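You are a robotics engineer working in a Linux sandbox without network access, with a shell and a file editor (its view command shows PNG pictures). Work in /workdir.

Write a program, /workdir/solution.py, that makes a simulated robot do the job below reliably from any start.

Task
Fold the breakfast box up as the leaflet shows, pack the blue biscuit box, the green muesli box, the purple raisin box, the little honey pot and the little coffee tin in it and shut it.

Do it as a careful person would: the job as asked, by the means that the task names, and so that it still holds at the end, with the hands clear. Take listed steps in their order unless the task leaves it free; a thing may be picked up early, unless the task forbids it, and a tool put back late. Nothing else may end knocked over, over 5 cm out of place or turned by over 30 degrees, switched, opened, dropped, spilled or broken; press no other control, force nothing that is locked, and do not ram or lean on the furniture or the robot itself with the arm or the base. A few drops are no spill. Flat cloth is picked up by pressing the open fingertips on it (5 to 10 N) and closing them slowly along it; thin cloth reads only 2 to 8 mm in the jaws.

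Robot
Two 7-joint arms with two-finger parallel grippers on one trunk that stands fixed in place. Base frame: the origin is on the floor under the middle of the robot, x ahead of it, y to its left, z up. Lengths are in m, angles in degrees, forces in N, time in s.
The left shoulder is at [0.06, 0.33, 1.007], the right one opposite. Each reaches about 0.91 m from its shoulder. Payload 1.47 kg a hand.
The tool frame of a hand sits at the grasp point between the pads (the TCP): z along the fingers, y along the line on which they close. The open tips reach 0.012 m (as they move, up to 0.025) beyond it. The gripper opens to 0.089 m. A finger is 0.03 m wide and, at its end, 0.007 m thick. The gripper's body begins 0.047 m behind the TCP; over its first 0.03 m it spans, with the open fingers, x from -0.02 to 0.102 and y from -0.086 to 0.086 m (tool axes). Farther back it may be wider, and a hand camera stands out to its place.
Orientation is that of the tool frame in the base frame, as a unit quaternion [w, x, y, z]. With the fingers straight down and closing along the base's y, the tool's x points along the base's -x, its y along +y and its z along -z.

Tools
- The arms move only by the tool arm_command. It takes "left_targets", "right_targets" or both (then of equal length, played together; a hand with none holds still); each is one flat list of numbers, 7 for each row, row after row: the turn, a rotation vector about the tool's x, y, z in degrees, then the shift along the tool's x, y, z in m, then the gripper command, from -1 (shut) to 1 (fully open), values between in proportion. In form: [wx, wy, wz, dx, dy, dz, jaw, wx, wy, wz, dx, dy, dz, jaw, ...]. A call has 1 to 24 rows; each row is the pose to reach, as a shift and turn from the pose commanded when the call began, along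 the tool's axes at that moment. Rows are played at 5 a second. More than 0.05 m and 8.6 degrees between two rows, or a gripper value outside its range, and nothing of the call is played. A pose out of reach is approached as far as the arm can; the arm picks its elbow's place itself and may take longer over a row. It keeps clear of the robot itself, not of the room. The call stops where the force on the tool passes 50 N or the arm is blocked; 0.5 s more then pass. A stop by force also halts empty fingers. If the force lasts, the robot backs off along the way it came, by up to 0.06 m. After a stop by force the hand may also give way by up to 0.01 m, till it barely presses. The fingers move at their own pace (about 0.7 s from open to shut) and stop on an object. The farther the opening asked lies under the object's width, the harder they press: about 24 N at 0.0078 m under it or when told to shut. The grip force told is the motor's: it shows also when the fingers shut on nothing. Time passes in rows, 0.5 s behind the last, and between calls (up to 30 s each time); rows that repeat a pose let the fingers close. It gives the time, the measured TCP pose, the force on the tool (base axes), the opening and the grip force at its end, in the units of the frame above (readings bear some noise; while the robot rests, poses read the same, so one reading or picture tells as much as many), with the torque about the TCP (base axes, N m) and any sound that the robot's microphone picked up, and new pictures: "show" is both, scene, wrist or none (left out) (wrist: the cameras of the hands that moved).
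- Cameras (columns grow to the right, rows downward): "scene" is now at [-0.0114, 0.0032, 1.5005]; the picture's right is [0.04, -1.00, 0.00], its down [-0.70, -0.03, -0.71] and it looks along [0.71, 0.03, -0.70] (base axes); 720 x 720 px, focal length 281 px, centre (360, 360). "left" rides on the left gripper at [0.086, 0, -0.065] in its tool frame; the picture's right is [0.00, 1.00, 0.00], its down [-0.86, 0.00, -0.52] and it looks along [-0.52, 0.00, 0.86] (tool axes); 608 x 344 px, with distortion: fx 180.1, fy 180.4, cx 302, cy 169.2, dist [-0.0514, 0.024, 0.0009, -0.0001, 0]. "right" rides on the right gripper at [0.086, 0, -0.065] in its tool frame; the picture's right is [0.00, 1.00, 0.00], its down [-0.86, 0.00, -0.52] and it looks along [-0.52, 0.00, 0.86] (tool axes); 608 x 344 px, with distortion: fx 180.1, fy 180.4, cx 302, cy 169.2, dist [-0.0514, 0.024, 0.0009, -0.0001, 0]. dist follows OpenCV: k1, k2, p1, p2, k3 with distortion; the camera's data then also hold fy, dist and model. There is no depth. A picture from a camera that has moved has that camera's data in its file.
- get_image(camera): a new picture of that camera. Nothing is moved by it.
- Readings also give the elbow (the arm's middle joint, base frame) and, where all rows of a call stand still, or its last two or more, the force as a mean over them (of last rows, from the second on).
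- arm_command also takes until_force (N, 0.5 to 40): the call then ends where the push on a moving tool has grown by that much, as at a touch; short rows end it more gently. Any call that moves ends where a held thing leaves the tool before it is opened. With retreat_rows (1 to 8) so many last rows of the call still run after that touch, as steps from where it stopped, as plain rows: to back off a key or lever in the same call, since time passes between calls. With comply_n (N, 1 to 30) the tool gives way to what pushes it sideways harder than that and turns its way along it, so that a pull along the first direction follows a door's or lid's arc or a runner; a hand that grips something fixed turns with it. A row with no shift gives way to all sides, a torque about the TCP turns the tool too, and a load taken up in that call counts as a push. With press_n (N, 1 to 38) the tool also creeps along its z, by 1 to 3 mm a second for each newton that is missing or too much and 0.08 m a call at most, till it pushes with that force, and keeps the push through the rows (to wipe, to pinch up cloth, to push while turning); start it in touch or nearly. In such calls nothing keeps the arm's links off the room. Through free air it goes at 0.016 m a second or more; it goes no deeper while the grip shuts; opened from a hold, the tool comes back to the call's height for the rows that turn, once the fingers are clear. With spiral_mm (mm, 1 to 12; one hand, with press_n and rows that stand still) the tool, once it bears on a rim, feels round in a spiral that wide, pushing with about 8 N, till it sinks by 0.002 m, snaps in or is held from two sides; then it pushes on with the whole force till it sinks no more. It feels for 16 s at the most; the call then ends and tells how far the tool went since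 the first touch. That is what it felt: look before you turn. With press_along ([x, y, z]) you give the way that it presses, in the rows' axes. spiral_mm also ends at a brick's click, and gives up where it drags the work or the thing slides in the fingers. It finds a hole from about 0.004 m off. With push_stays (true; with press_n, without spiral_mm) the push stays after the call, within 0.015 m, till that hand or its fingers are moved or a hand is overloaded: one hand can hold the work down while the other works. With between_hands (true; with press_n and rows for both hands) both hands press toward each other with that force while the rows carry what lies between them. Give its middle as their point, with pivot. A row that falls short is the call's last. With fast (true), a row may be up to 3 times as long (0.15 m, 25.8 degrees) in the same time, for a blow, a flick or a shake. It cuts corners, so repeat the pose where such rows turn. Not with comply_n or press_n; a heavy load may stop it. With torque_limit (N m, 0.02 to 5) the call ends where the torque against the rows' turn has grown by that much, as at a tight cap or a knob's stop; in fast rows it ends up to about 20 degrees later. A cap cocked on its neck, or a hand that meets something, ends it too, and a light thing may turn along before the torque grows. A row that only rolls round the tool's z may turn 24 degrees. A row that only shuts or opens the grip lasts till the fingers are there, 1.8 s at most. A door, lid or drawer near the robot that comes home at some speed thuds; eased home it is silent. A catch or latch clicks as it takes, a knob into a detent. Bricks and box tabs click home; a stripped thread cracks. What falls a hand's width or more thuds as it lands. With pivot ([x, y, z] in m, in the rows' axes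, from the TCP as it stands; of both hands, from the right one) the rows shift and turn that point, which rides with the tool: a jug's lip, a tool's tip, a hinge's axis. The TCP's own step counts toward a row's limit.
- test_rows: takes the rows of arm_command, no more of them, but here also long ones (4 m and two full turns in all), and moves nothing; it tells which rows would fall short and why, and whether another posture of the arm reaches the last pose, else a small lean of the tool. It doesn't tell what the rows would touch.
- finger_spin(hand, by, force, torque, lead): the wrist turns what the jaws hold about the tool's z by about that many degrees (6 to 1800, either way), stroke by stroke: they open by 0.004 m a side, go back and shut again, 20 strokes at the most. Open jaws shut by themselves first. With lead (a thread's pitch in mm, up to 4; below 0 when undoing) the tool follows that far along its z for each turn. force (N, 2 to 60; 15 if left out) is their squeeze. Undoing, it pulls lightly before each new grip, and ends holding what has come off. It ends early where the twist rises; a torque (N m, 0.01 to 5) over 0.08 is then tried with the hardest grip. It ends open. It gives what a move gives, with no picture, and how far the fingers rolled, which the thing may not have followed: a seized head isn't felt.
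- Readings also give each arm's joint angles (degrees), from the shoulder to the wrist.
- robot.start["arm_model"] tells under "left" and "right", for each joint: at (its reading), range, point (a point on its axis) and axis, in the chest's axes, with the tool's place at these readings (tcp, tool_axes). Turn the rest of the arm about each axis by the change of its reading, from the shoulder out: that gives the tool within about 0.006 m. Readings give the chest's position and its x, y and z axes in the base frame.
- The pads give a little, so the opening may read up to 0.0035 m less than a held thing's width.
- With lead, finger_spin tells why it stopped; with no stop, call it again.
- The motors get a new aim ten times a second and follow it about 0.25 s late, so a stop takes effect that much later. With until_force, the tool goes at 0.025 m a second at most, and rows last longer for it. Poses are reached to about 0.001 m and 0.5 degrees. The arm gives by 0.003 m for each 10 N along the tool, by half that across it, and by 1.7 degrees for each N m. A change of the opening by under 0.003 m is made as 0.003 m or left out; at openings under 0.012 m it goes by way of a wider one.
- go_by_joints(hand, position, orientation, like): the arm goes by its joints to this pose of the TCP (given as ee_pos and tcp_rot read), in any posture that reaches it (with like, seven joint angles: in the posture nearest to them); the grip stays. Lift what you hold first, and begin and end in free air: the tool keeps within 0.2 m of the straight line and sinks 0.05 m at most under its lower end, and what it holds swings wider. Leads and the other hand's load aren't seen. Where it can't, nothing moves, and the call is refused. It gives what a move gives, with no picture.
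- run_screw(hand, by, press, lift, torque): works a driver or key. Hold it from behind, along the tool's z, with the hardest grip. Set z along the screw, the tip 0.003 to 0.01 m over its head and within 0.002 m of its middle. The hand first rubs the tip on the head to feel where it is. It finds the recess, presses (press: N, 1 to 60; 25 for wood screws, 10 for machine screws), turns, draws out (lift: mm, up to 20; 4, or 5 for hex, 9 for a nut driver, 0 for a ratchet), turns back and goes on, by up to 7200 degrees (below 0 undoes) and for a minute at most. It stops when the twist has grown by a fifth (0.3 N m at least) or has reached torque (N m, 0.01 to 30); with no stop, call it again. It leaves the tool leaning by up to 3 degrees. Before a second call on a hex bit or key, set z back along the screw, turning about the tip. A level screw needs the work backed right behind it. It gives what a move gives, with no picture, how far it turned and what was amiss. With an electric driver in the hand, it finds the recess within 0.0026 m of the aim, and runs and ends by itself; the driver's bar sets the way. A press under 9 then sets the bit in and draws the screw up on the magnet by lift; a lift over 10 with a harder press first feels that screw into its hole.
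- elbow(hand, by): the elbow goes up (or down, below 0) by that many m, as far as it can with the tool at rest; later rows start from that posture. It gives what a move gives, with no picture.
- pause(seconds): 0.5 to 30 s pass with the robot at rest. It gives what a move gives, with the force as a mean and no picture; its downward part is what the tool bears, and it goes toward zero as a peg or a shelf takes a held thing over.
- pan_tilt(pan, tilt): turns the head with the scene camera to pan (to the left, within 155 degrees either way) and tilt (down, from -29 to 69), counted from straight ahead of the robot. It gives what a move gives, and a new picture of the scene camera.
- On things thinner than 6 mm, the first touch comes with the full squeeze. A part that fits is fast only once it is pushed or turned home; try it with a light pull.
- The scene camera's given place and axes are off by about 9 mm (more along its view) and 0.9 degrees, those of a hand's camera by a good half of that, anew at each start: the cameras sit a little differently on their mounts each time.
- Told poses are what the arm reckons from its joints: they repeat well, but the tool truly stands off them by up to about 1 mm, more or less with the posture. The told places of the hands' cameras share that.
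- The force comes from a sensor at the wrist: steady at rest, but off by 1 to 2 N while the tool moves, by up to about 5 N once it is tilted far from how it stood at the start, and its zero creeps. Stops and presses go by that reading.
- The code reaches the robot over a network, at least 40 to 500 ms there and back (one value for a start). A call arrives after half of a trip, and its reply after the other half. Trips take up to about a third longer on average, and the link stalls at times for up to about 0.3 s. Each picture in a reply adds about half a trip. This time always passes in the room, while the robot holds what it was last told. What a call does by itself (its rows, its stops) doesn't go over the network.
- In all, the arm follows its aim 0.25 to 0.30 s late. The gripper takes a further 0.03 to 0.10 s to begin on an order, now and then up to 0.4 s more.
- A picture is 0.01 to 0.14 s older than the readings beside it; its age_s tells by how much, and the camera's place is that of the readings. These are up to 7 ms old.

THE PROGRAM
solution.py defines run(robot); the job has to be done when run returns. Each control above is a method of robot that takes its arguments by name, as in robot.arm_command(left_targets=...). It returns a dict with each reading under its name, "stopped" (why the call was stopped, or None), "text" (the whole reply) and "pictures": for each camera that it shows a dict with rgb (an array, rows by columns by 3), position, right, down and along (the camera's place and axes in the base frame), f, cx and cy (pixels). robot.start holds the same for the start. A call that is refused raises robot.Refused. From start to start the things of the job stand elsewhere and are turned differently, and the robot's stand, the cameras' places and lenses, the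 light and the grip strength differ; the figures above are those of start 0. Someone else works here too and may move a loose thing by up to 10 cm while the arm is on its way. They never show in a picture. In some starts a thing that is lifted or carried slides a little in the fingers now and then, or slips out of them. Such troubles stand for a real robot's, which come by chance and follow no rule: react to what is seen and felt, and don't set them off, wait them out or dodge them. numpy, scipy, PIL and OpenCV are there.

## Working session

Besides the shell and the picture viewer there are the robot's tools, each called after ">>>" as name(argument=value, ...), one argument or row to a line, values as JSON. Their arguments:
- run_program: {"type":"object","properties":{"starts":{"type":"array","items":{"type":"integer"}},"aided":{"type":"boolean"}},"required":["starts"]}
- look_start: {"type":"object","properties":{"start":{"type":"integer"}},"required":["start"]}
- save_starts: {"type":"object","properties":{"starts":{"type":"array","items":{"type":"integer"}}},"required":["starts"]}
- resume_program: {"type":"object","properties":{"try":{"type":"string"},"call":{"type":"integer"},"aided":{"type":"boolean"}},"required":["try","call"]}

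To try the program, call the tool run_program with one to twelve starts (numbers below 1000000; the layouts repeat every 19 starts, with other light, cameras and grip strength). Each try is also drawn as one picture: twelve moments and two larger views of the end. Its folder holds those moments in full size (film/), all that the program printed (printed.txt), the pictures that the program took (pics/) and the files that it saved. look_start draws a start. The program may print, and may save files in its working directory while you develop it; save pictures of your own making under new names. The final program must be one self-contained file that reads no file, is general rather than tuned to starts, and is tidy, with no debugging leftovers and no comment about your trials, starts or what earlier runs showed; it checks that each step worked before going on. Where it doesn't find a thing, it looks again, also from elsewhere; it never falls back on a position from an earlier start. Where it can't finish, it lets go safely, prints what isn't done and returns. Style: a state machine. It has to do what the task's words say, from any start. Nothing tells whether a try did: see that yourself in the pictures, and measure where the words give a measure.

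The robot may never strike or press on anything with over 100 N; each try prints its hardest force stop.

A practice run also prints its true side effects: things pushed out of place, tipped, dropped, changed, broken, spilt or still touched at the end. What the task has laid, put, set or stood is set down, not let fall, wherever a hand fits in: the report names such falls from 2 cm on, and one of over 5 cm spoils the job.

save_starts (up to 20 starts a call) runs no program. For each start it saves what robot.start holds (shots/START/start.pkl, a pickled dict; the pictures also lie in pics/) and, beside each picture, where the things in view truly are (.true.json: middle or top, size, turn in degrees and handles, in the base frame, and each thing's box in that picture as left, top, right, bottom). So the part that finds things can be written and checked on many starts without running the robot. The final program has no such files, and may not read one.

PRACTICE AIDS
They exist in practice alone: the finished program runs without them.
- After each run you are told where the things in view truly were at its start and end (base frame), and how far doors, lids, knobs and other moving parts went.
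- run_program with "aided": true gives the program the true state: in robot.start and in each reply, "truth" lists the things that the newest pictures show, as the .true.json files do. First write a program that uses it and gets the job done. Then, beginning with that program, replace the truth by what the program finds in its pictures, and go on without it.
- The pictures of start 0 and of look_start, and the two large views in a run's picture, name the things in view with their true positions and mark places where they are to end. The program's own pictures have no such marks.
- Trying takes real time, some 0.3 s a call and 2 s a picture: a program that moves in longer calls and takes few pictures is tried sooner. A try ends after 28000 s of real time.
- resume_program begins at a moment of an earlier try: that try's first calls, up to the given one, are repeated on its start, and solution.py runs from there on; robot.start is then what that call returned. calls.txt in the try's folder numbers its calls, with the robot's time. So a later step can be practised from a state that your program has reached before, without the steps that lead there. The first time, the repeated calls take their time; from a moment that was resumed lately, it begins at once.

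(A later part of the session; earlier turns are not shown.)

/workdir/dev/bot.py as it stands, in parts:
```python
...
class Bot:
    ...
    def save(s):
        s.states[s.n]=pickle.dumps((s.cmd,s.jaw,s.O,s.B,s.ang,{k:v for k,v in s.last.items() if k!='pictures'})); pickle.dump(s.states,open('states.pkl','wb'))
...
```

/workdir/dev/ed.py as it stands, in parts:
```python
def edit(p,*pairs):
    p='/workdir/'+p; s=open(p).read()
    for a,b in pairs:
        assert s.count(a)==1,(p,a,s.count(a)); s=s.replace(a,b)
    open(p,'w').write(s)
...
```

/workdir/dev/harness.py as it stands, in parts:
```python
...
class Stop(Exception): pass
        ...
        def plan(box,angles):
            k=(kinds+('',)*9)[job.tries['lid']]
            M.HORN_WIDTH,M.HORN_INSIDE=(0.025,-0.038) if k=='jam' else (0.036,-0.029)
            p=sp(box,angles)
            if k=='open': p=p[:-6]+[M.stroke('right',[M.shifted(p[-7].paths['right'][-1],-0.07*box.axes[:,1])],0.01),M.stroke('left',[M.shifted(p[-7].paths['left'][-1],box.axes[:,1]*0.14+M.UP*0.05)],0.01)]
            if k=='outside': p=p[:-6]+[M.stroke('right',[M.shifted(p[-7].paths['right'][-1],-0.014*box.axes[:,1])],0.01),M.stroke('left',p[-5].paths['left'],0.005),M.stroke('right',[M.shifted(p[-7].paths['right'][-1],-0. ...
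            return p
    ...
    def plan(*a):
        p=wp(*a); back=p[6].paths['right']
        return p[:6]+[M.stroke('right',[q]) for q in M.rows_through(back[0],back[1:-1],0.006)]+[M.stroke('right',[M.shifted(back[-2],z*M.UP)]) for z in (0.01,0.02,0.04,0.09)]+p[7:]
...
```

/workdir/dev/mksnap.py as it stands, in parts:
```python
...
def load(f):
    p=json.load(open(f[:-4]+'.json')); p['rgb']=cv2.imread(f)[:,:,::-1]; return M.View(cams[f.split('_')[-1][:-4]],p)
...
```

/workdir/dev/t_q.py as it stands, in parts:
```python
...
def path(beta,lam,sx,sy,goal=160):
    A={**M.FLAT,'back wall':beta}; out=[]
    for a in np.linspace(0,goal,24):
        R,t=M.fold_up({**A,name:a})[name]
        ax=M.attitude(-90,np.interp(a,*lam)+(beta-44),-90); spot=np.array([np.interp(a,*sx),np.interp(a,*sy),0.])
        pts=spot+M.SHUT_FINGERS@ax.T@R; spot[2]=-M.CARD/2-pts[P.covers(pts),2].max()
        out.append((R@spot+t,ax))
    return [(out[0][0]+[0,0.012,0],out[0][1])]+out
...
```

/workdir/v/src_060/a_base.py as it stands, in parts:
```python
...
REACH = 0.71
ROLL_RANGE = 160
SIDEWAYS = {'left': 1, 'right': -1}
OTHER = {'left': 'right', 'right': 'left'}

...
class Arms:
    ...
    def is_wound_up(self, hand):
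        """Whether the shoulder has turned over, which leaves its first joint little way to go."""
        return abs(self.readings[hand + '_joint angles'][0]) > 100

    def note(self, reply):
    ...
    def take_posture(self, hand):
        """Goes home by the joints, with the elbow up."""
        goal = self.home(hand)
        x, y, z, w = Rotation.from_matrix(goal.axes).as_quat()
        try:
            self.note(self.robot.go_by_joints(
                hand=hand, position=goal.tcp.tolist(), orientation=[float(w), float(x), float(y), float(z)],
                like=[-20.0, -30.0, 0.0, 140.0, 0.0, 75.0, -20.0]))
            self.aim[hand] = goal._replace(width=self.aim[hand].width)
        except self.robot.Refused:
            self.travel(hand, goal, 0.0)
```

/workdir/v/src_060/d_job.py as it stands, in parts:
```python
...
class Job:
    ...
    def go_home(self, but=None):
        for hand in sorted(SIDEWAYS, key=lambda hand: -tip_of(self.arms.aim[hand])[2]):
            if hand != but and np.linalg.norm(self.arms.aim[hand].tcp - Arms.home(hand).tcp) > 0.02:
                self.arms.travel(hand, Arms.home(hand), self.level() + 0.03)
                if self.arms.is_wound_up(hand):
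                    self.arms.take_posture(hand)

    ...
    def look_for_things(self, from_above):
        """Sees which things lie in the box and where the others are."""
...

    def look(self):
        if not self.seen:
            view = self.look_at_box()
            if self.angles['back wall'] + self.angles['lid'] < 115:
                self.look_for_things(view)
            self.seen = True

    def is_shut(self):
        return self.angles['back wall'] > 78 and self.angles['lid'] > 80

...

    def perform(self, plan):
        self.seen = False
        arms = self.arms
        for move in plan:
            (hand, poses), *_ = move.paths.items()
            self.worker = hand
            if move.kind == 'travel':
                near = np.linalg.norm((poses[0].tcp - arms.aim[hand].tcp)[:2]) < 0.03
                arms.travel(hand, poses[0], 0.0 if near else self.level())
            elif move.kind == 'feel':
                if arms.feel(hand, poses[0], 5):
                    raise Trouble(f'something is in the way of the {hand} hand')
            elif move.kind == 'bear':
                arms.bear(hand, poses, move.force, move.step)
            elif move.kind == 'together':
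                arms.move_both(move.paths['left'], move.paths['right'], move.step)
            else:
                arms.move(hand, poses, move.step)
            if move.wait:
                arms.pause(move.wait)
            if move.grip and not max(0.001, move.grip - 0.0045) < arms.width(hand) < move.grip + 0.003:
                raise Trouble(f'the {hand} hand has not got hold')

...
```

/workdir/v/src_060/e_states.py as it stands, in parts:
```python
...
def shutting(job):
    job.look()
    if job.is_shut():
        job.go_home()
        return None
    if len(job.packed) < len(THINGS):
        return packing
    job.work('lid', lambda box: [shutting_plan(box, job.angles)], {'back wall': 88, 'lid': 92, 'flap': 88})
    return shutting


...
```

```bash
cd /workdir && python3 - <<'EOF'
from PIL import Image
import glob
d='runs/061_start161/pics/'
fs=['391_right','393_scene','395_right','405_right','407_scene','409_right','424_right','426_scene','428_left']
W=Image.new('RGB',(608*3,480*3))
for i,f in enumerate(fs):
    im=Image.open(d+f+'.png').convert('RGB')
    if 'scene' in f: im=im.resize((480,480))
    W.paste(im,((i%3)*608,(i//3)*480))
W.resize((1368,1080)).save('/tmp/m161.png')
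EOF
cat runs/061_start161/pics/391_right.json; cat runs/061_start161/pics/395_right.json; sed -n 300,325p runs/061_start161/calls.txt | awk '{printf "%s:%s:%s ", $1,$2,$4} END{print ""}'
```

```text
{"position": [0.5132, -0.0605, 1.0432], "right": [0.0012, -1.0, 0.0044], "down": [-0.943, 0.0003, 0.3326], "along": [-0.3326, -0.0045, -0.943], "f": 180.1, "cx": 302.0, "cy": 169.2, "fy": 180.4, "dist": [-0.0514, 0.024, 0.0009, -0.0001, 0], "model": "radial", "age_s": 0.028}{"position": [0.5248, -0.0382, 1.0427], "right": [0.9649, 0.2627, -0.0031], "down": [0.2489, -0.9104, 0.3306], "along": [0.084, -0.3198, -0.9437], "f": 180.1, "cx": 302.0, "cy": 169.2, "fy": 180.4, "dist": [-0.0514, 0.024, 0.0009, -0.0001, 0], "model": "radial", "age_s": 0.045}300:952.4:arm_command 301:955.1:arm_command 302:960.1:arm_command 303:964.6:arm_command 304:964.9:get_image 305:970.5:arm_command 306:970.8:get_image 307:976.2:arm_command 308:976.5:get_image 309:978.1:arm_command 310:983.6:arm_command 311:985.4:arm_command 312:990.9:arm_command 313:995.5:arm_command 314:997.9:arm_command 315:1003.6:arm_command 316:1004.8:arm_command 317:1009.3:arm_command 318:1010.6:arm_command 319:1010.9:get_image 320:1016.6:arm_command 321:1016.9:get_image 322:1020.6:arm_command 323:1020.9:get_image 324:1022.4:arm_command 325:1027.9:arm_command 
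```

View /tmp/m161.png

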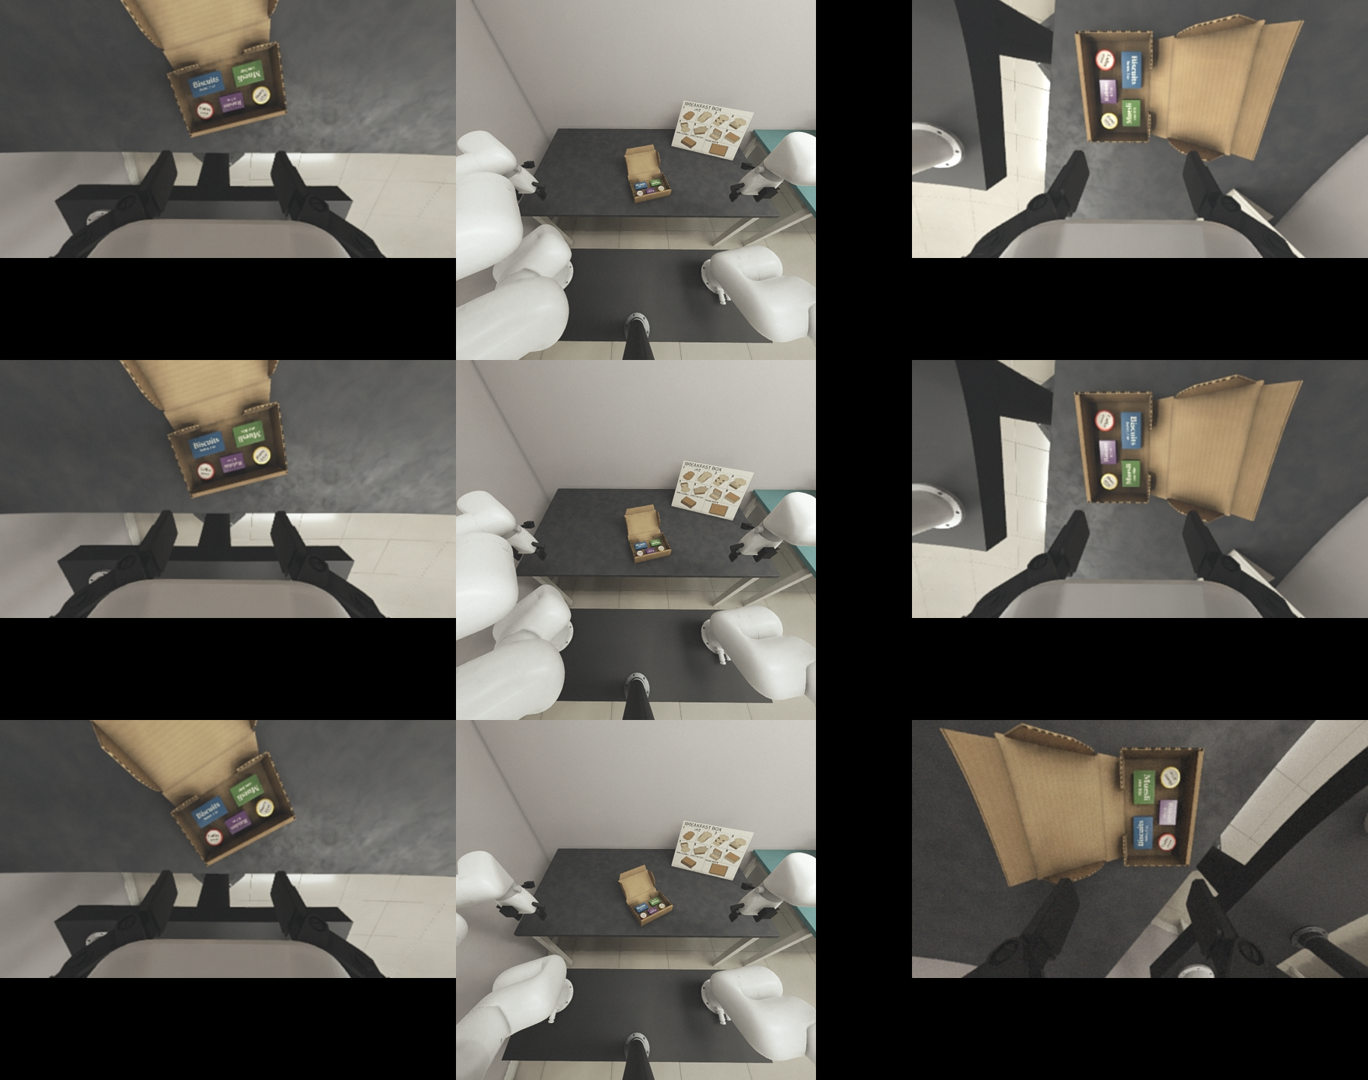

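```bash
cd /workdir && cat > dev/cl.sh <<'EOF'
#!/bin/sh
# compact call list: run from to
awk -v a=$2 -v b=$3 '$1>=a && $1<=b {k=$4; sub("arm_command","",k); sub("get_image","IMG",k); printf "%s:%.1f%s ", $1,$2-p,k} {p=$2} END{print ""}' /workdir/runs/$1/calls.txt
EOF
chmod +x dev/cl.sh; for r in runs/061_*; do echo $r $(grep go_by_joints $r/calls.txt | awk '{printf "%s ",$1}'); done; dev/cl.sh 061_start165 225 330; grep -n "def flap_plan" -A32 src/c_plans.py; grep -n "def steering_plan" -A22 src/c_plans.py; cat dev/kin.py | head -50
```

```text
runs/061_start156 1 2 148 246
runs/061_start158 1 2 60 155 293
runs/061_start159 1 2
runs/061_start160 1 2
runs/061_start161 1 2 77 377
runs/061_start162 1 2
runs/061_start165 1 2 306
runs/061_start169 1 2 69 220 241
225:1.8 226:1.0 227:2.2 228:2.2 229:4.1 230:2.2 231:0.2IMG 232:6.2 233:0.2IMG 234:5.0 235:3.8 236:2.2 237:4.2 238:3.4 239:8.2 240:4.2 241:2.2 242:5.7pause 243:4.0 244:2.4 245:4.4 246:4.6 247:0.2IMG 248:5.0 249:1.4elbow 250:0.2IMG 251:5.8 252:5.2 253:2.4 254:5.6 255:1.5 256:5.6 257:5.4 258:8.7pause 259:3.6 260:1.2 261:2.8 262:4.0 263:4.4 264:0.3IMG 265:5.6 266:1.2 267:0.2IMG 268:5.9 269:3.0 270:3.0 271:3.6 272:2.4 273:3.4 274:0.2IMG 275:4.4 276:0.2IMG 277:5.7 278:2.5elbow 279:5.2 280:2.6 281:4.6 282:1.4elbow 283:5.4 284:5.5 285:8.7pause 286:3.6 287:1.2 288:2.8 289:4.2 290:1.8elbow 291:4.5 292:0.2IMG 293:4.7 294:0.3IMG 295:5.7 296:2.4elbow 297:3.6 298:2.6 299:2.0 300:2.7 301:1.0 302:1.6 303:2.6 304:2.8 305:1.4elbow 306:5.7go_by_joints 307:4.2 308:0.2IMG 309:4.5 310:0.3IMG 311:5.7 312:3.6 313:2.4 314:3.7 315:2.8pause 316:2.2 317:2.4 318:3.8 319:4.2 320:0.2IMG 321:4.6 322:0.3IMG 323:5.1 324:0.2IMG 325:1.5 326:5.5 327:2.0 328:5.6 329:1.2 330:4.5 
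303:def flap_plan(box, angles):
304-    """The left hand takes the flap and turns it about its crease."""
305-    folds = [*np.linspace(angles['flap'], 90, 13), *np.linspace(90, 45, 7)]
306-    path = [over_flap(box, angles, fold, 0.013) for fold in folds]
307-    return (flap_pinch(partial(over_flap, box, angles, folds[0]), 0.013)
308-            + [stroke('left', path[:13], wait=2, grip=CARD), stroke('left', path[13:])]
309-            + flap_release(partial(over_flap, box, angles, folds[-1]), 0.013))
310-
311-
312-HORN_WIDTH = 0.036
313-HORN_INSIDE = -0.029
314-
315-
316-def shutting_plan(box, angles):
317-    """The left hand brings the lid over; the right one holds the box and then steers the flap in."""
318-    def pusher(gap, back_wall=None):
319-        """The open left hand, with one finger on the lid, open by `gap` degrees, and one behind the back wall.
320-
321-        With `back_wall` the wall has only come up to that angle yet.
322-        """
323-        lean = np.interp(gap, [0, 35, 60], [15, 45, 55])
324-        off = CARD / 2 + 0.003 * abs(sind(lean - gap))
325-        radius = ((OPEN + 0.003) * cosd(lean) + off * sind(gap) - 0.0019) / cosd(gap) if gap < 38 else 0.078
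326-        finger = on_panel(LID_CREASE, radius, 180 - gap, off)
327-        if back_wall is not None:
328-            slope = back_wall + 90 - gap
329-            finger = on_panel(on_panel(BACK_CREASE, 0.05, back_wall), np.interp(slope, [60, 90], [0.102, 0.078]),
330-                              slope, 0.003)
331-        width = min(OPEN, (finger[2] - 0.025) / sind(lean))
332-        return box.pose(finger - (width / 2 + 0.003) * np.array([0, -cosd(lean), sind(lean)]),
333-                        attitude(0, lean, 90), width)
334-
335-    def horn(y, z):
67:def steering_plan(hand, box, wall, camera, frames, z):
68-    """Slides and turns the box through the frames by one of its walls."""
69-    take = pinch(hand, box, wall, camera, z)
70-    axes = box.axes.T @ take[-1].paths[hand][-1].axes
71-    path = [frame.pose([*wall.spot, z + 0.002], axes) for frame in frames] + [frames[-1].pose([*wall.spot, z], axes)]
72-    return take + [stroke(hand, path, 0.012, grip=wall.thickness)] + let_go(hand, path[-1])
73-
74-
75-def dragging_plan(hand, box, spot, camera, shift):
76-    """Slides the flat blank along under the spread fingertips."""
77-    axes = attitude(camera)
78-    touch, near, above = (box.pose([*spot, CARD + rise], axes, OPEN) for rise in (0.0, 0.005, 0.07))
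79-    return [travel(hand, above), feel(hand, near), bear(hand, [touch, shifted(touch, shift)], 9, 0.002),
80-            stroke(hand, [shifted(near, shift)], 0.004), stroke(hand, [shifted(above, shift)])]
81-
82-
83-class Lifter:
84-    """The two spread fingertips at a panel's free edge. Places are (outward from the crease, height)."""
85-
86-    def __init__(self, hand, box, crease, outward, length, width, camera=1):
87-        self.hand, self.box, self.length, self.width, self.camera = hand, box, length, width, camera
88-        self.crease, self.outward = np.array([*crease, 0.0]), heading(outward)
89-
import numpy as np
from scipy.spatial.transform import Rotation as Rot
def q2R(q): return Rot.from_quat([q[1],q[2],q[3],q[0]]).as_matrix()
def R2q(R):
    x,y,z,w=Rot.from_matrix(R).as_quat(); return [float(w),float(x),float(y),float(z)]
def unit(v): v=np.asarray(v,float); return v/np.linalg.norm(v)
def frame(z,x):
    z=unit(z); x=np.asarray(x,float); x=unit(x-z*(x@z)); return np.c_[x,np.cross(z,x),z]
def rot(axis,deg):
    x,y,z=axis; a=np.radians(deg); K=np.array([[0,-z,y],[z,0,-x],[-y,x,0.]])
    return np.eye(3)+np.sin(a)*K+(1-np.cos(a))*K@K
class Kin:
    def __init__(s,start,h):
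        m=start['arm_model'][h]; c=np.array(start['chest position']); A=np.array(start['chest axes']).T
        s.at=np.array(m['at']); s.lo,s.hi=np.array(m['range']).T
        s.pt=np.array(m['point'])@A.T+c; s.ax=np.array([unit(A@a) for a in m['axis']])
        s.tcp=A@m['tcp']+c; T=A@np.array(m['tool_axes']).T; s.R=frame(T[:,2],T[:,0]); s.h=h
    def fk(s,q):
        R=np.eye(3); t=np.zeros(3); P=[];A=[]
        for i in range(7):
            P.append(R@s.pt[i]+t); A.append(R@s.ax[i])
            Ri=rot(s.ax[i],q[i]-s.at[i]); t=t+R@(s.pt[i]-Ri@s.pt[i]); R=R@Ri
        return R@s.tcp+t,R@s.R,np.array(P),np.array(A)
    def ik(s,p,R,q0,pref=None,w=None,n=80):
        q=np.array(q0,float)
        for it in range(n):
            pp,RR,P,A=s.fk(q)
            e=np.r_[p-pp,0.3*Rot.from_matrix(R@RR.T).as_rotvec()]
            J=np.vstack([np.cross(A,pp-P).T,0.3*A.T])
            Ji=J.T@np.linalg.inv(J@J.T+1e-4*np.eye(6))
            dq=np.degrees(Ji@e)
            if pref is not None and it<n-15:
                nv=np.linalg.svd(J)[2][-1]
                dq+=0.3*nv*(nv@(w*(pref-q)))/max(nv@(w*nv),0.2)
            m=np.abs(dq).max()
            q=np.clip(q+dq*min(1,15/max(m,1e-9)),s.lo+3,s.hi-3)
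            if m<0.02: break
        pp,RR,P,A=s.fk(q)
        return q,np.linalg.norm(np.r_[p-pp,0.3*Rot.from_matrix(R@RR.T).as_rotvec()])
```

```bash
cd /workdir && python3 - <<'EOF'
from PIL import Image
import glob
W=Image.new('RGB',(608*2,344*2))
for j,r in enumerate(('061_start159',)):
    fs=sorted(f for f in glob.glob(f'runs/{r}/pics/*.png') if 'scene' not in f)[-4:]
    print(fs)
    for i,f in enumerate(fs):
        W.paste(Image.open(f).convert('RGB'),((i%2)*608,(i//2)*344))
W.save('/tmp/m159.png')
EOF
```

```text
['runs/061_start159/pics/371_left.png', 'runs/061_start159/pics/380_left.png', 'runs/061_start159/pics/387_left.png', 'runs/061_start159/pics/408_left.png']
```

View /tmp/m159.png

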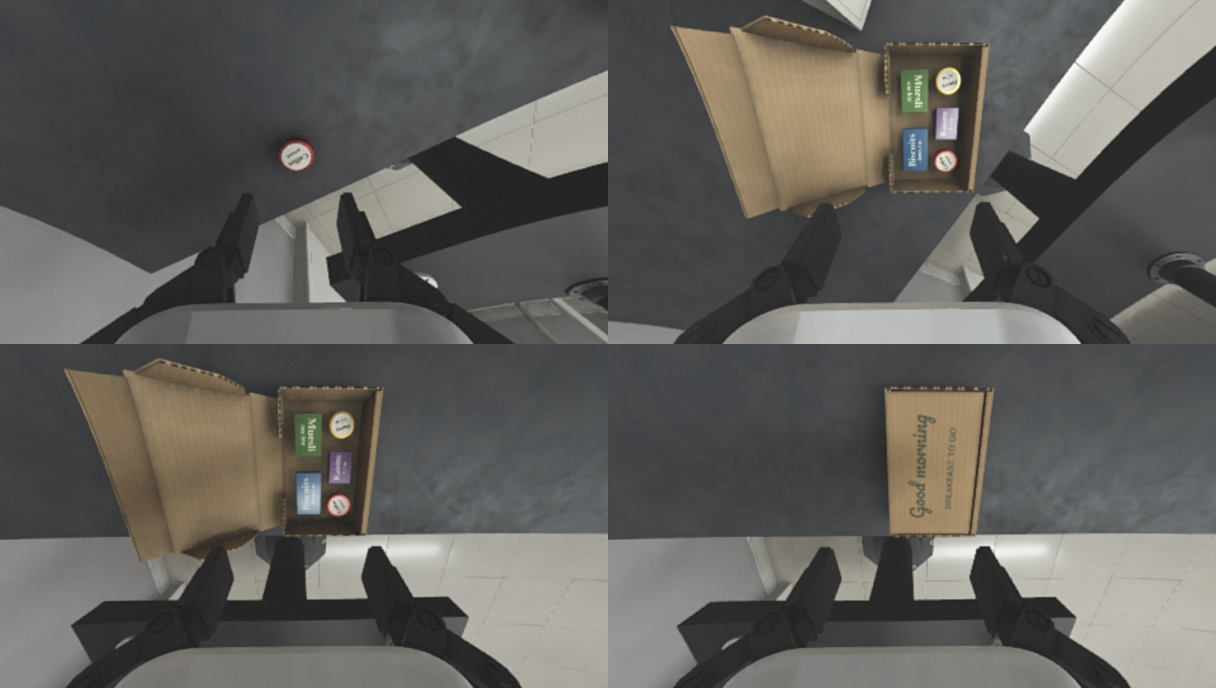

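```bash
cd /workdir && cat dev/spy.py | cut -c1-240; python3 - <<'EOF'
import re,glob,json
for r in ('061_start160','061_start161','060_start155'):
    L=[l.split() for l in open(f'/workdir/runs/{r}/calls.txt')]
    imgs=[int(l[0]) for l in L if l[3]=='get_image']
    pics=sorted(glob.glob(f'/workdir/runs/{r}/pics/*.png'))
    pics=[p for p in pics if not p.split('/')[-1].startswith('000')]
    out=[]
    for p in pics:
        j=json.load(open(p[:-4]+'.json'))
        if 'scene' not in p and j['position'][2]<0.935 and int(p.split('/')[-1][:3])>230: out.append(p.split('/')[-1][:-4]+str([round(x,2) for x in j['position'][:2]]))
    print(r,len(imgs),len(pics),out)
EOF
```

```text
"""development wrapper: logs every call, keeps truth beside pictures, saves job states for resuming"""
import sys,pickle,json,numpy as np,traceback,time
from scipy.spatial.transform import Rotation as Rot
np.set_printoptions(suppress=True,precision=4,linewidth=200)
SH={'right side':'rS','left side':'lS','right front ear':'rfE','left front ear':'lfE','right back ear':'rbE','left back ear':'lbE','front wall':'FW','wall top':'WT','inner wall':'IW','back wall':'BW','lid':'LID','lid flap':'FL','left lid wi
class Spy:
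    def __init__(s,robot,n=0):
        s._r=robot; s.start=robot.start; s.Refused=robot.Refused; s.n=n; s.job=None; s.ang={}; s.pb=None; s.truth={}; s.items={}
        s.log=open('log.txt','w',buffering=1); sys.stdout=s.log; s.np=0; s.t0=time.time()
        s._truth(robot.start)
    def _truth(s,r):
        for t in r.get('truth',[]): s.truth[t['name']]=t
    def __getattr__(s,name):
        if name.startswith('__'): raise AttributeError(name)
        f=getattr(s._r,name)
        def call(**kw):
            r=f(**kw); s.n+=1; s._truth(r); s._log(name,kw,r); return r
        return call
    def _log(s,name,kw,r):
        import main as M
        fr=[f.name for f in traceback.extract_stack() if 'main.py' in f.filename and f.name not in ('run','command','play','move','move_both','note','<listcomp>','perform','picture','<genexpr>')]
        out=f'{s.n:3d} '+'>'.join(fr[-2:])
        box=getattr(s.job,'box',None) or M.Frame(0,0,0.74,0)
        f=lambda v,k=1:','.join(f'{x:.{k}f}' for x in v)
        hs=[h for h in ('left','right') if h+'_targets' in kw or kw.get('hand')==h or name=='pause']
        for h in hs:
            w,x,y,z=r[h+'_tcp_rot']; R=Rot.from_quat([x,y,z,w]).as_matrix(); wd=r[h+'_grip_width']
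            tip=np.array(r[h+'_ee_pos'])+R[:,2]*M.tip_length(wd); q=r[h+'_joint angles']
            out+=f' {h[0]}({f(box.local(tip)*1000,0)}) F({f(box.axes.T@r[h+"_contact_force"],0)}) w{wd*1000:.0f}'.replace('-0,','0,').replace('-0)','0)')
            if abs(q[6])>160: out+=f' j7={q[6]:.0f}'
            if name=='elbow': out+=f' ELBOW {s.job.arms.elbow_lean(h):.0f}'
        T={t['name']:t for t in r.get('truth',[])}
        if 'breakfast box' in T:
            t=T['breakfast box']; d=box.local(t['centre'])*1000; dy=(t['yaw']-box.yaw+180)%360-180
            v=np.r_[d,dy,t['tilt']]
            if s.pb is None or np.abs(v-s.pb).max()>1.2: out+=f' box({f(d,0)};{dy:.0f},{t["tilt"]})'; s.pb=v
        for k,t in sorted(T.items()):
            if 'moves' in t:
                k=SH[k[14:]]
                if abs(t['now']-s.ang.get(k,0))>1.5: out+=f' {k}={t["now"]:.0f}'; s.ang[k]=t['now']
            elif 'breakfast' not in k:
                c=np.array(t['centre']); o=s.items.get(k)
                if o is None: s.items[k]=c
                elif np.linalg.norm(c-o)>0.0025: out+=f' {k.split()[-2]}({f(box.local(c)*1000,0)};{(t["yaw"]-box.yaw+180)%360-180:.0f},{t.get("tilt")})'; s.items[k]=c
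        known=('clock','left_','right_','chest','head pan','left joints allow','right joints allow','stops so far')
        extra=[l for l in r['text'].split('\n') if l and not l.startswith(known) and name!='get_image']
        extra=[l.replace('the force on the tool changed by as much as was asked; the commanded pose now lies on the row\'s line, as far along as the tool got','touch').replace('; the commanded pose is now the measured one','') for l in extr
        if extra: out+='  ## '+' / '.join(extra)[:300]
        for cam,p in r.get('pictures',{}).items():
            out+=f' pic:{cam}'
            if s.truth: pickle.dump((cam,{k:v for k,v in p.items() if k!='rgb'},__import__('cv2').imencode('.png',p['rgb'])[1],dict(s.truth),list(T),fr),open(f'view_{s.n:03d}_{cam}.pkl','wb'))
        print(out)
061_start160 60 61 ['310_right[0.65, -0.33]', '326_right[0.64, -0.47]', '349_left[0.59, 0.34]', '363_left[0.67, 0.18]', '376_left[0.7, 0.35]', '387_left[0.68, 0.3]']
061_start161 64 65 ['271_right[0.66, -0.38]', '285_right[0.58, -0.47]', '325_left[0.71, 0.15]', '341_left[0.54, 0.16]', '352_left[0.46, 0.19]', '367_left[0.68, 0.49]']
060_start155 63 64 ['318_right[0.71, -0.44]', '332_right[0.76, -0.46]', '347_left[0.66, 0.23]', '371_left[0.74, 0.45]', '386_left[0.73, 0.17]', '399_left[0.55, 0.37]']
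```

```bash
cd /workdir && python3 - <<'EOF'
from PIL import Image
import glob
def pick(r,lo,hi):
    return [f for f in sorted(glob.glob(f'runs/{r}/pics/*.png')) if lo<=int(f.split('/')[-1][:3])<=hi]
rows=[pick('061_start160',374,387),pick('061_start161',339,352),pick('060_start155',345,371)]
W=Image.new('RGB',(400*5,300*3))
for j,fs in enumerate(rows):
    print([f.split('/')[-1] for f in fs])
    for i,f in enumerate(fs[:5]):
        im=Image.open(f).convert('RGB')
        im=im.crop((130,190,590,440)).resize((400,217)) if 'scene' in f else im.resize((400,226))
        W.paste(im,(i*400,j*230))
W.crop((0,0,2000,690)).save('/tmp/m.png')
EOF
```

```text
['374_scene.png', '376_left.png', '383_left.png', '385_scene.png', '387_left.png']
['339_scene.png', '341_left.png', '348_right.png', '350_scene.png', '352_left.png']
['347_left.png', '356_right.png', '358_scene.png', '367_left.png', '369_scene.png', '371_left.png']
```

View /tmp/m.png

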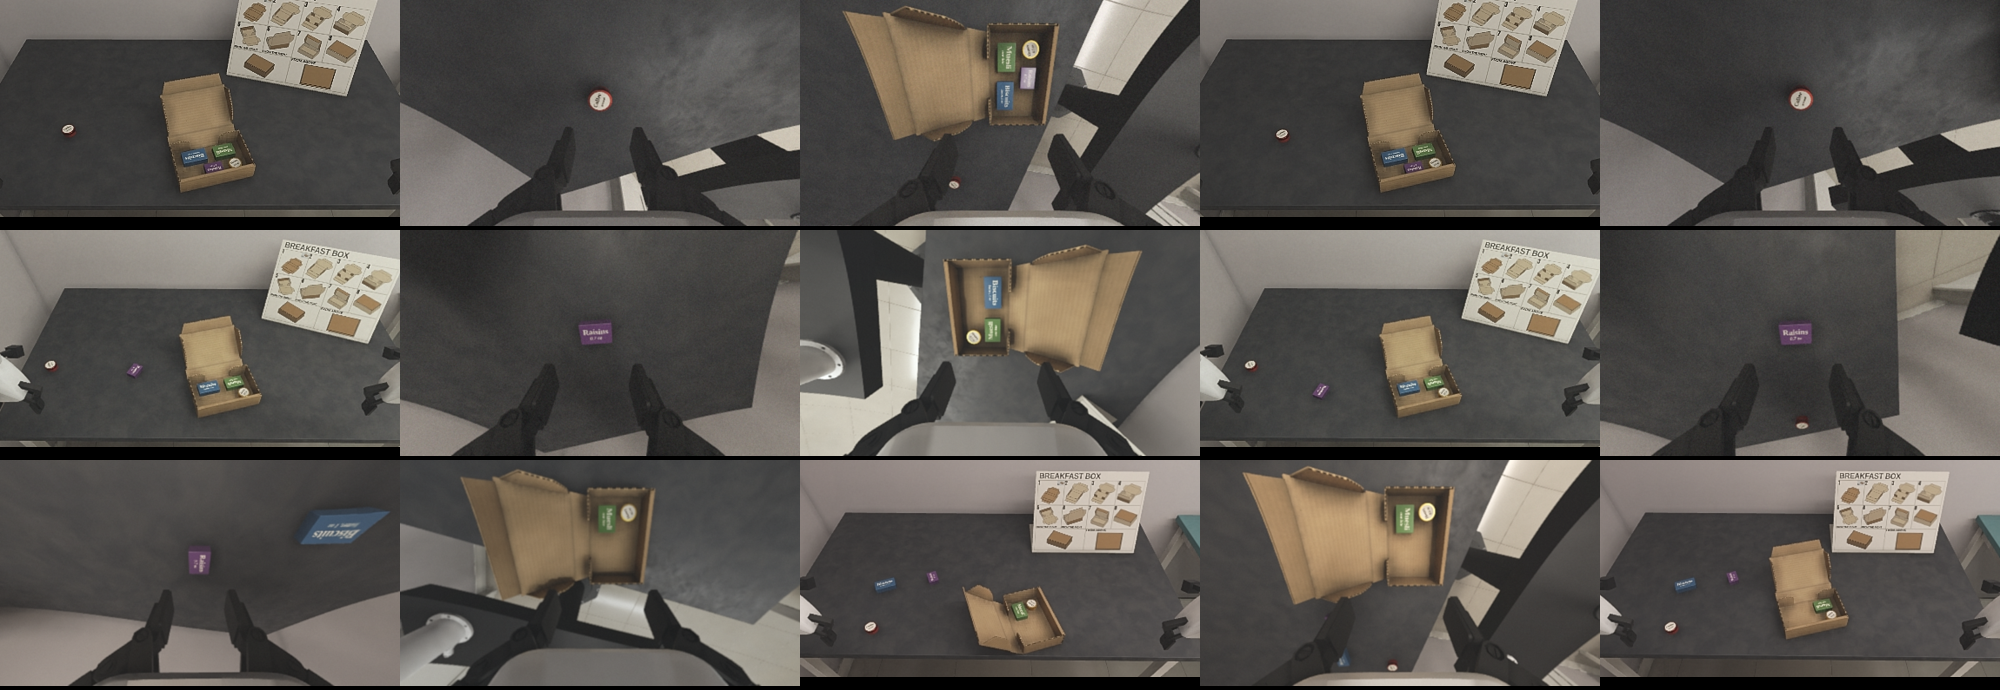

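```bash
cd /workdir && python3 - <<'EOF'
import sys
sys.path.insert(0,'dev')
from ed import edit
edit('src/a_base.py',
('''        """Whether the shoulder has turned over, which leaves its first joint little way to go."""
        return abs(self.readings[hand + '_joint angles'][0]) > 100
''','''        """Whether the joints of an arm at home are far from the posture that leaves them room both ways."""
        return np.abs(np.subtract(self.readings[hand + '_joint angles'], HOME_JOINTS)).max() > 40
'''),
("""ROLL_RANGE = 160
""","""ROLL_RANGE = 160
HOME_JOINTS = [-20.0, -30.0, 0.0, 140.0, 0.0, 75.0, -20.0]
"""),
("like=[-20.0, -30.0, 0.0, 140.0, 0.0, 75.0, -20.0]))","like=HOME_JOINTS))"))
edit('src/d_job.py',
("""    def perform(self, plan):
        self.seen = False
        arms = self.arms
""","""    def perform(self, plan):
        \"\"\"Carries out a plan, once the hand that does not begin it is out of the way.\"\"\"
        self.seen = False
        arms = self.arms
        self.go_home(but=next(iter(plan[0].paths)))
"""))
s=open('dev/spy.py').read()
s=s.replace("            if abs(q[6])>160: out+=f' j7={q[6]:.0f}'\n","            out+=f' q[{f(q,0)}]'\n")
open('dev/spy.py','w').write(s)
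EOF
./build.sh; awk 'length>120' dev/main.py; grep -n "perform(" src/*.py; grep -n "^def .*_plan" src/c_plans.py; grep -n "def wing_plan" -A45 src/c_plans.py; grep -n "def over_flap" -B2 -A32 src/c_plans.py
```

```text
src/d_job.py:268:        self.perform(plan)
src/d_job.py:302:    def perform(self, plan):
src/d_job.py:342:        self.perform(plan[:3])
src/d_job.py:344:        self.perform(plan[3:4])
src/d_job.py:363:            self.perform(plan[:1])
src/d_job.py:486:                    self.perform(plan)
src/d_job.py:503:                self.perform(plan)
67:def steering_plan(hand, box, wall, camera, frames, z):
75:def dragging_plan(hand, box, spot, camera, shift):
141:def side_plan(box, angles, sign, worker, camera, holding):
148:def ear_plan(box, end, ears):
201:def front_plan(box, angles):
218:def locking_plan(box, x=0.03):
230:def back_plan(box):
276:def wing_plan(box, angles, sign, goal):
303:def flap_plan(box, angles):
316:def shutting_plan(box, angles):
385:def taking_plan(hand, thing, place, axes):
392:def carrying_plan(hand, thing, place, axes, way, goal):
276:def wing_plan(box, angles, sign, goal):
277-    """The left hand holds the raised lid, and the shut fingers of the right one sweep a wing round from behind.
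278-
279-    They leave the wing before it is upright again, as its edge would jam against them.
280-    """
281-    name = SIDE_NAME[sign] + ' wing'
282-
283-    def behind(angle):
284-        panel_axes, shift = fold_up({**angles, name: angle})[name]
285-        axes = attitude(-90, np.interp(angle, [30, 100], [9, 25]), -90)
286-        spot = np.array([sign * np.interp(angle, [40, 90], [0.122, 0.1255]),
287-                         np.interp(angle, [0, 50], [0.224, 0.206]), 0.0])
288-        points = spot + SHUT_FINGERS @ axes.T @ panel_axes
289-        spot[2] = -CARD / 2 - points[PANELS[name].covers(points), 2].max()
290-        return box.pose(panel_axes @ spot + shift, axes)
291-
292-    holding = partial(over_flap, box, angles, 0, x=-0.02)
293-    start = max(0, min(angles[name], 90) - 30)
294-    beside = shifted(behind(start), -0.012 * holding(0).axes[:, 2])
295-    return (flap_pinch(holding, -0.02)
296-            + [travel('right', drawn_back(beside, 0.09)), feel('right', beside),
297-               stroke('right', map(behind, np.linspace(start, goal, 22)), 0.012, wait=8),
298-               stroke('right', [*map(behind, np.linspace(goal, 125, 5)), drawn_back(behind(125), 0.02)], 0.004),
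299-               stroke('right', [drawn_back(behind(125), 0.09)])]
300-            + flap_release(holding, -0.02))
301-
302-
303-def flap_plan(box, angles):
304-    """The left hand takes the flap and turns it about its crease."""
305-    folds = [*np.linspace(angles['flap'], 90, 13), *np.linspace(90, 45, 7)]
306-    path = [over_flap(box, angles, fold, 0.013) for fold in folds]
307-    return (flap_pinch(partial(over_flap, box, angles, folds[0]), 0.013)
308-            + [stroke('left', path[:13], wait=2, grip=CARD), stroke('left', path[13:])]
309-            + flap_release(partial(over_flap, box, angles, folds[-1]), 0.013))
310-
311-
312-HORN_WIDTH = 0.036
313-HORN_INSIDE = -0.029
314-
315-
316-def shutting_plan(box, angles):
317-    """The left hand brings the lid over; the right one holds the box and then steers the flap in."""
318-    def pusher(gap, back_wall=None):
319-        """The open left hand, with one finger on the lid, open by `gap` degrees, and one behind the back wall.
320-
321-        With `back_wall` the wall has only come up to that angle yet.
254-
255-
256:def over_flap(box, angles, fold, radius, width=0.0, x=0.0):
257-    """The left hand astride the flap, folded by `fold`, with its fingertips `radius` from the flap's crease."""
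258-    slope = angles['back wall'] + angles['lid'] + fold
259-    return box.pose(on_panel(flap_crease(angles), radius, slope) + [x, 0, 0], attitude(0, 90 - slope, 90), width)
260-
261-
262-def flap_pinch(at, radius):
263-    """The moves that close the left hand's fingers at `at(radius)`, coming from beyond the flap's edge."""
264-    return [travel('left', at(0.067, 0.07)), feel('left', at(radius, 0.07)),
265-            stroke('left', [at(radius, 0.04), at(radius, 0.02)] + [at(radius)] * 4, grip=CARD)]
266-
267-
268-def flap_release(at, radius):
269-    return [stroke('left', [at(radius, 0.04)] * 3 + [at(0.067, 0.04)], 0.02)]
270-
271-
272-SHUT_FINGERS = np.array([(x * FINGER_HALF_WIDTH, y * (FINGER_END + 0.12 * back), -back) for x, y, back in product(
273-    np.linspace(-1, 1, 9), (-1, 1), np.arange(0, 0.05, 0.001))])
274-
275-
276-def wing_plan(box, angles, sign, goal):
277-    """The left hand holds the raised lid, and the shut fingers of the right one sweep a wing round from behind.
278-
279-    They leave the wing before it is upright again, as its edge would jam against them.
280-    """
281-    name = SIDE_NAME[sign] + ' wing'
282-
283-    def behind(angle):
284-        panel_axes, shift = fold_up({**angles, name: angle})[name]
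285-        axes = attitude(-90, np.interp(angle, [30, 100], [9, 25]), -90)
286-        spot = np.array([sign * np.interp(angle, [40, 90], [0.122, 0.1255]),
287-                         np.interp(angle, [0, 50], [0.224, 0.206]), 0.0])
288-        points = spot + SHUT_FINGERS @ axes.T @ panel_axes
```

```bash
cd /workdir && python3 - <<'EOF'
import sys
sys.path.insert(0,'dev')
from ed import edit
edit('src/d_job.py',
("""        \"\"\"Carries out a plan, once the hand that does not begin it is out of the way.\"\"\"
        self.seen = False
        arms = self.arms
        self.go_home(but=next(iter(plan[0].paths)))
""","""        self.seen = False
        arms = self.arms
"""),
("""    def look(self):
        if not self.seen:
""","""    def look(self):
        \"\"\"Sees what has changed and leaves both hands at home, so that neither is in the other's way.\"\"\"
        if not self.seen:
"""),
("""                self.look_for_things(view)
            self.seen = True
""","""                self.look_for_things(view)
            self.go_home()
            self.seen = True
"""))
edit('src/e_states.py',
("""    if job.is_shut():
        job.go_home()
""","""    if job.is_shut():
"""))
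EOF
./stub.sh ""; awk 'length>120' dev/main.py; diff v/main_060.py dev/main.py; cat solution.py
```

```text
115a116
> HOME_JOINTS = [-20.0, -30.0, 0.0, 140.0, 0.0, 75.0, -20.0]
237,238c238,239
<         """Whether the shoulder has turned over, which leaves its first joint little way to go."""
<         return abs(self.readings[hand + '_joint angles'][0]) > 100
---
>         """Whether the joints of an arm at home are far from the posture that leaves them room both ways."""
>         return np.abs(np.subtract(self.readings[hand + '_joint angles'], HOME_JOINTS)).max() > 40
368c369
<                 like=[-20.0, -30.0, 0.0, 140.0, 0.0, 75.0, -20.0]))
---
>                 like=HOME_JOINTS))
1502a1504
>         """Sees what has changed and leaves both hands at home, so that neither is in the other's way."""
1506a1509
>             self.go_home()
1955d1957
<         job.go_home()
import sys; sys.path.insert(0,'/workdir/dev'); sys.dont_write_bytecode=True
import harness
def run(robot): harness.go(robot,)
```

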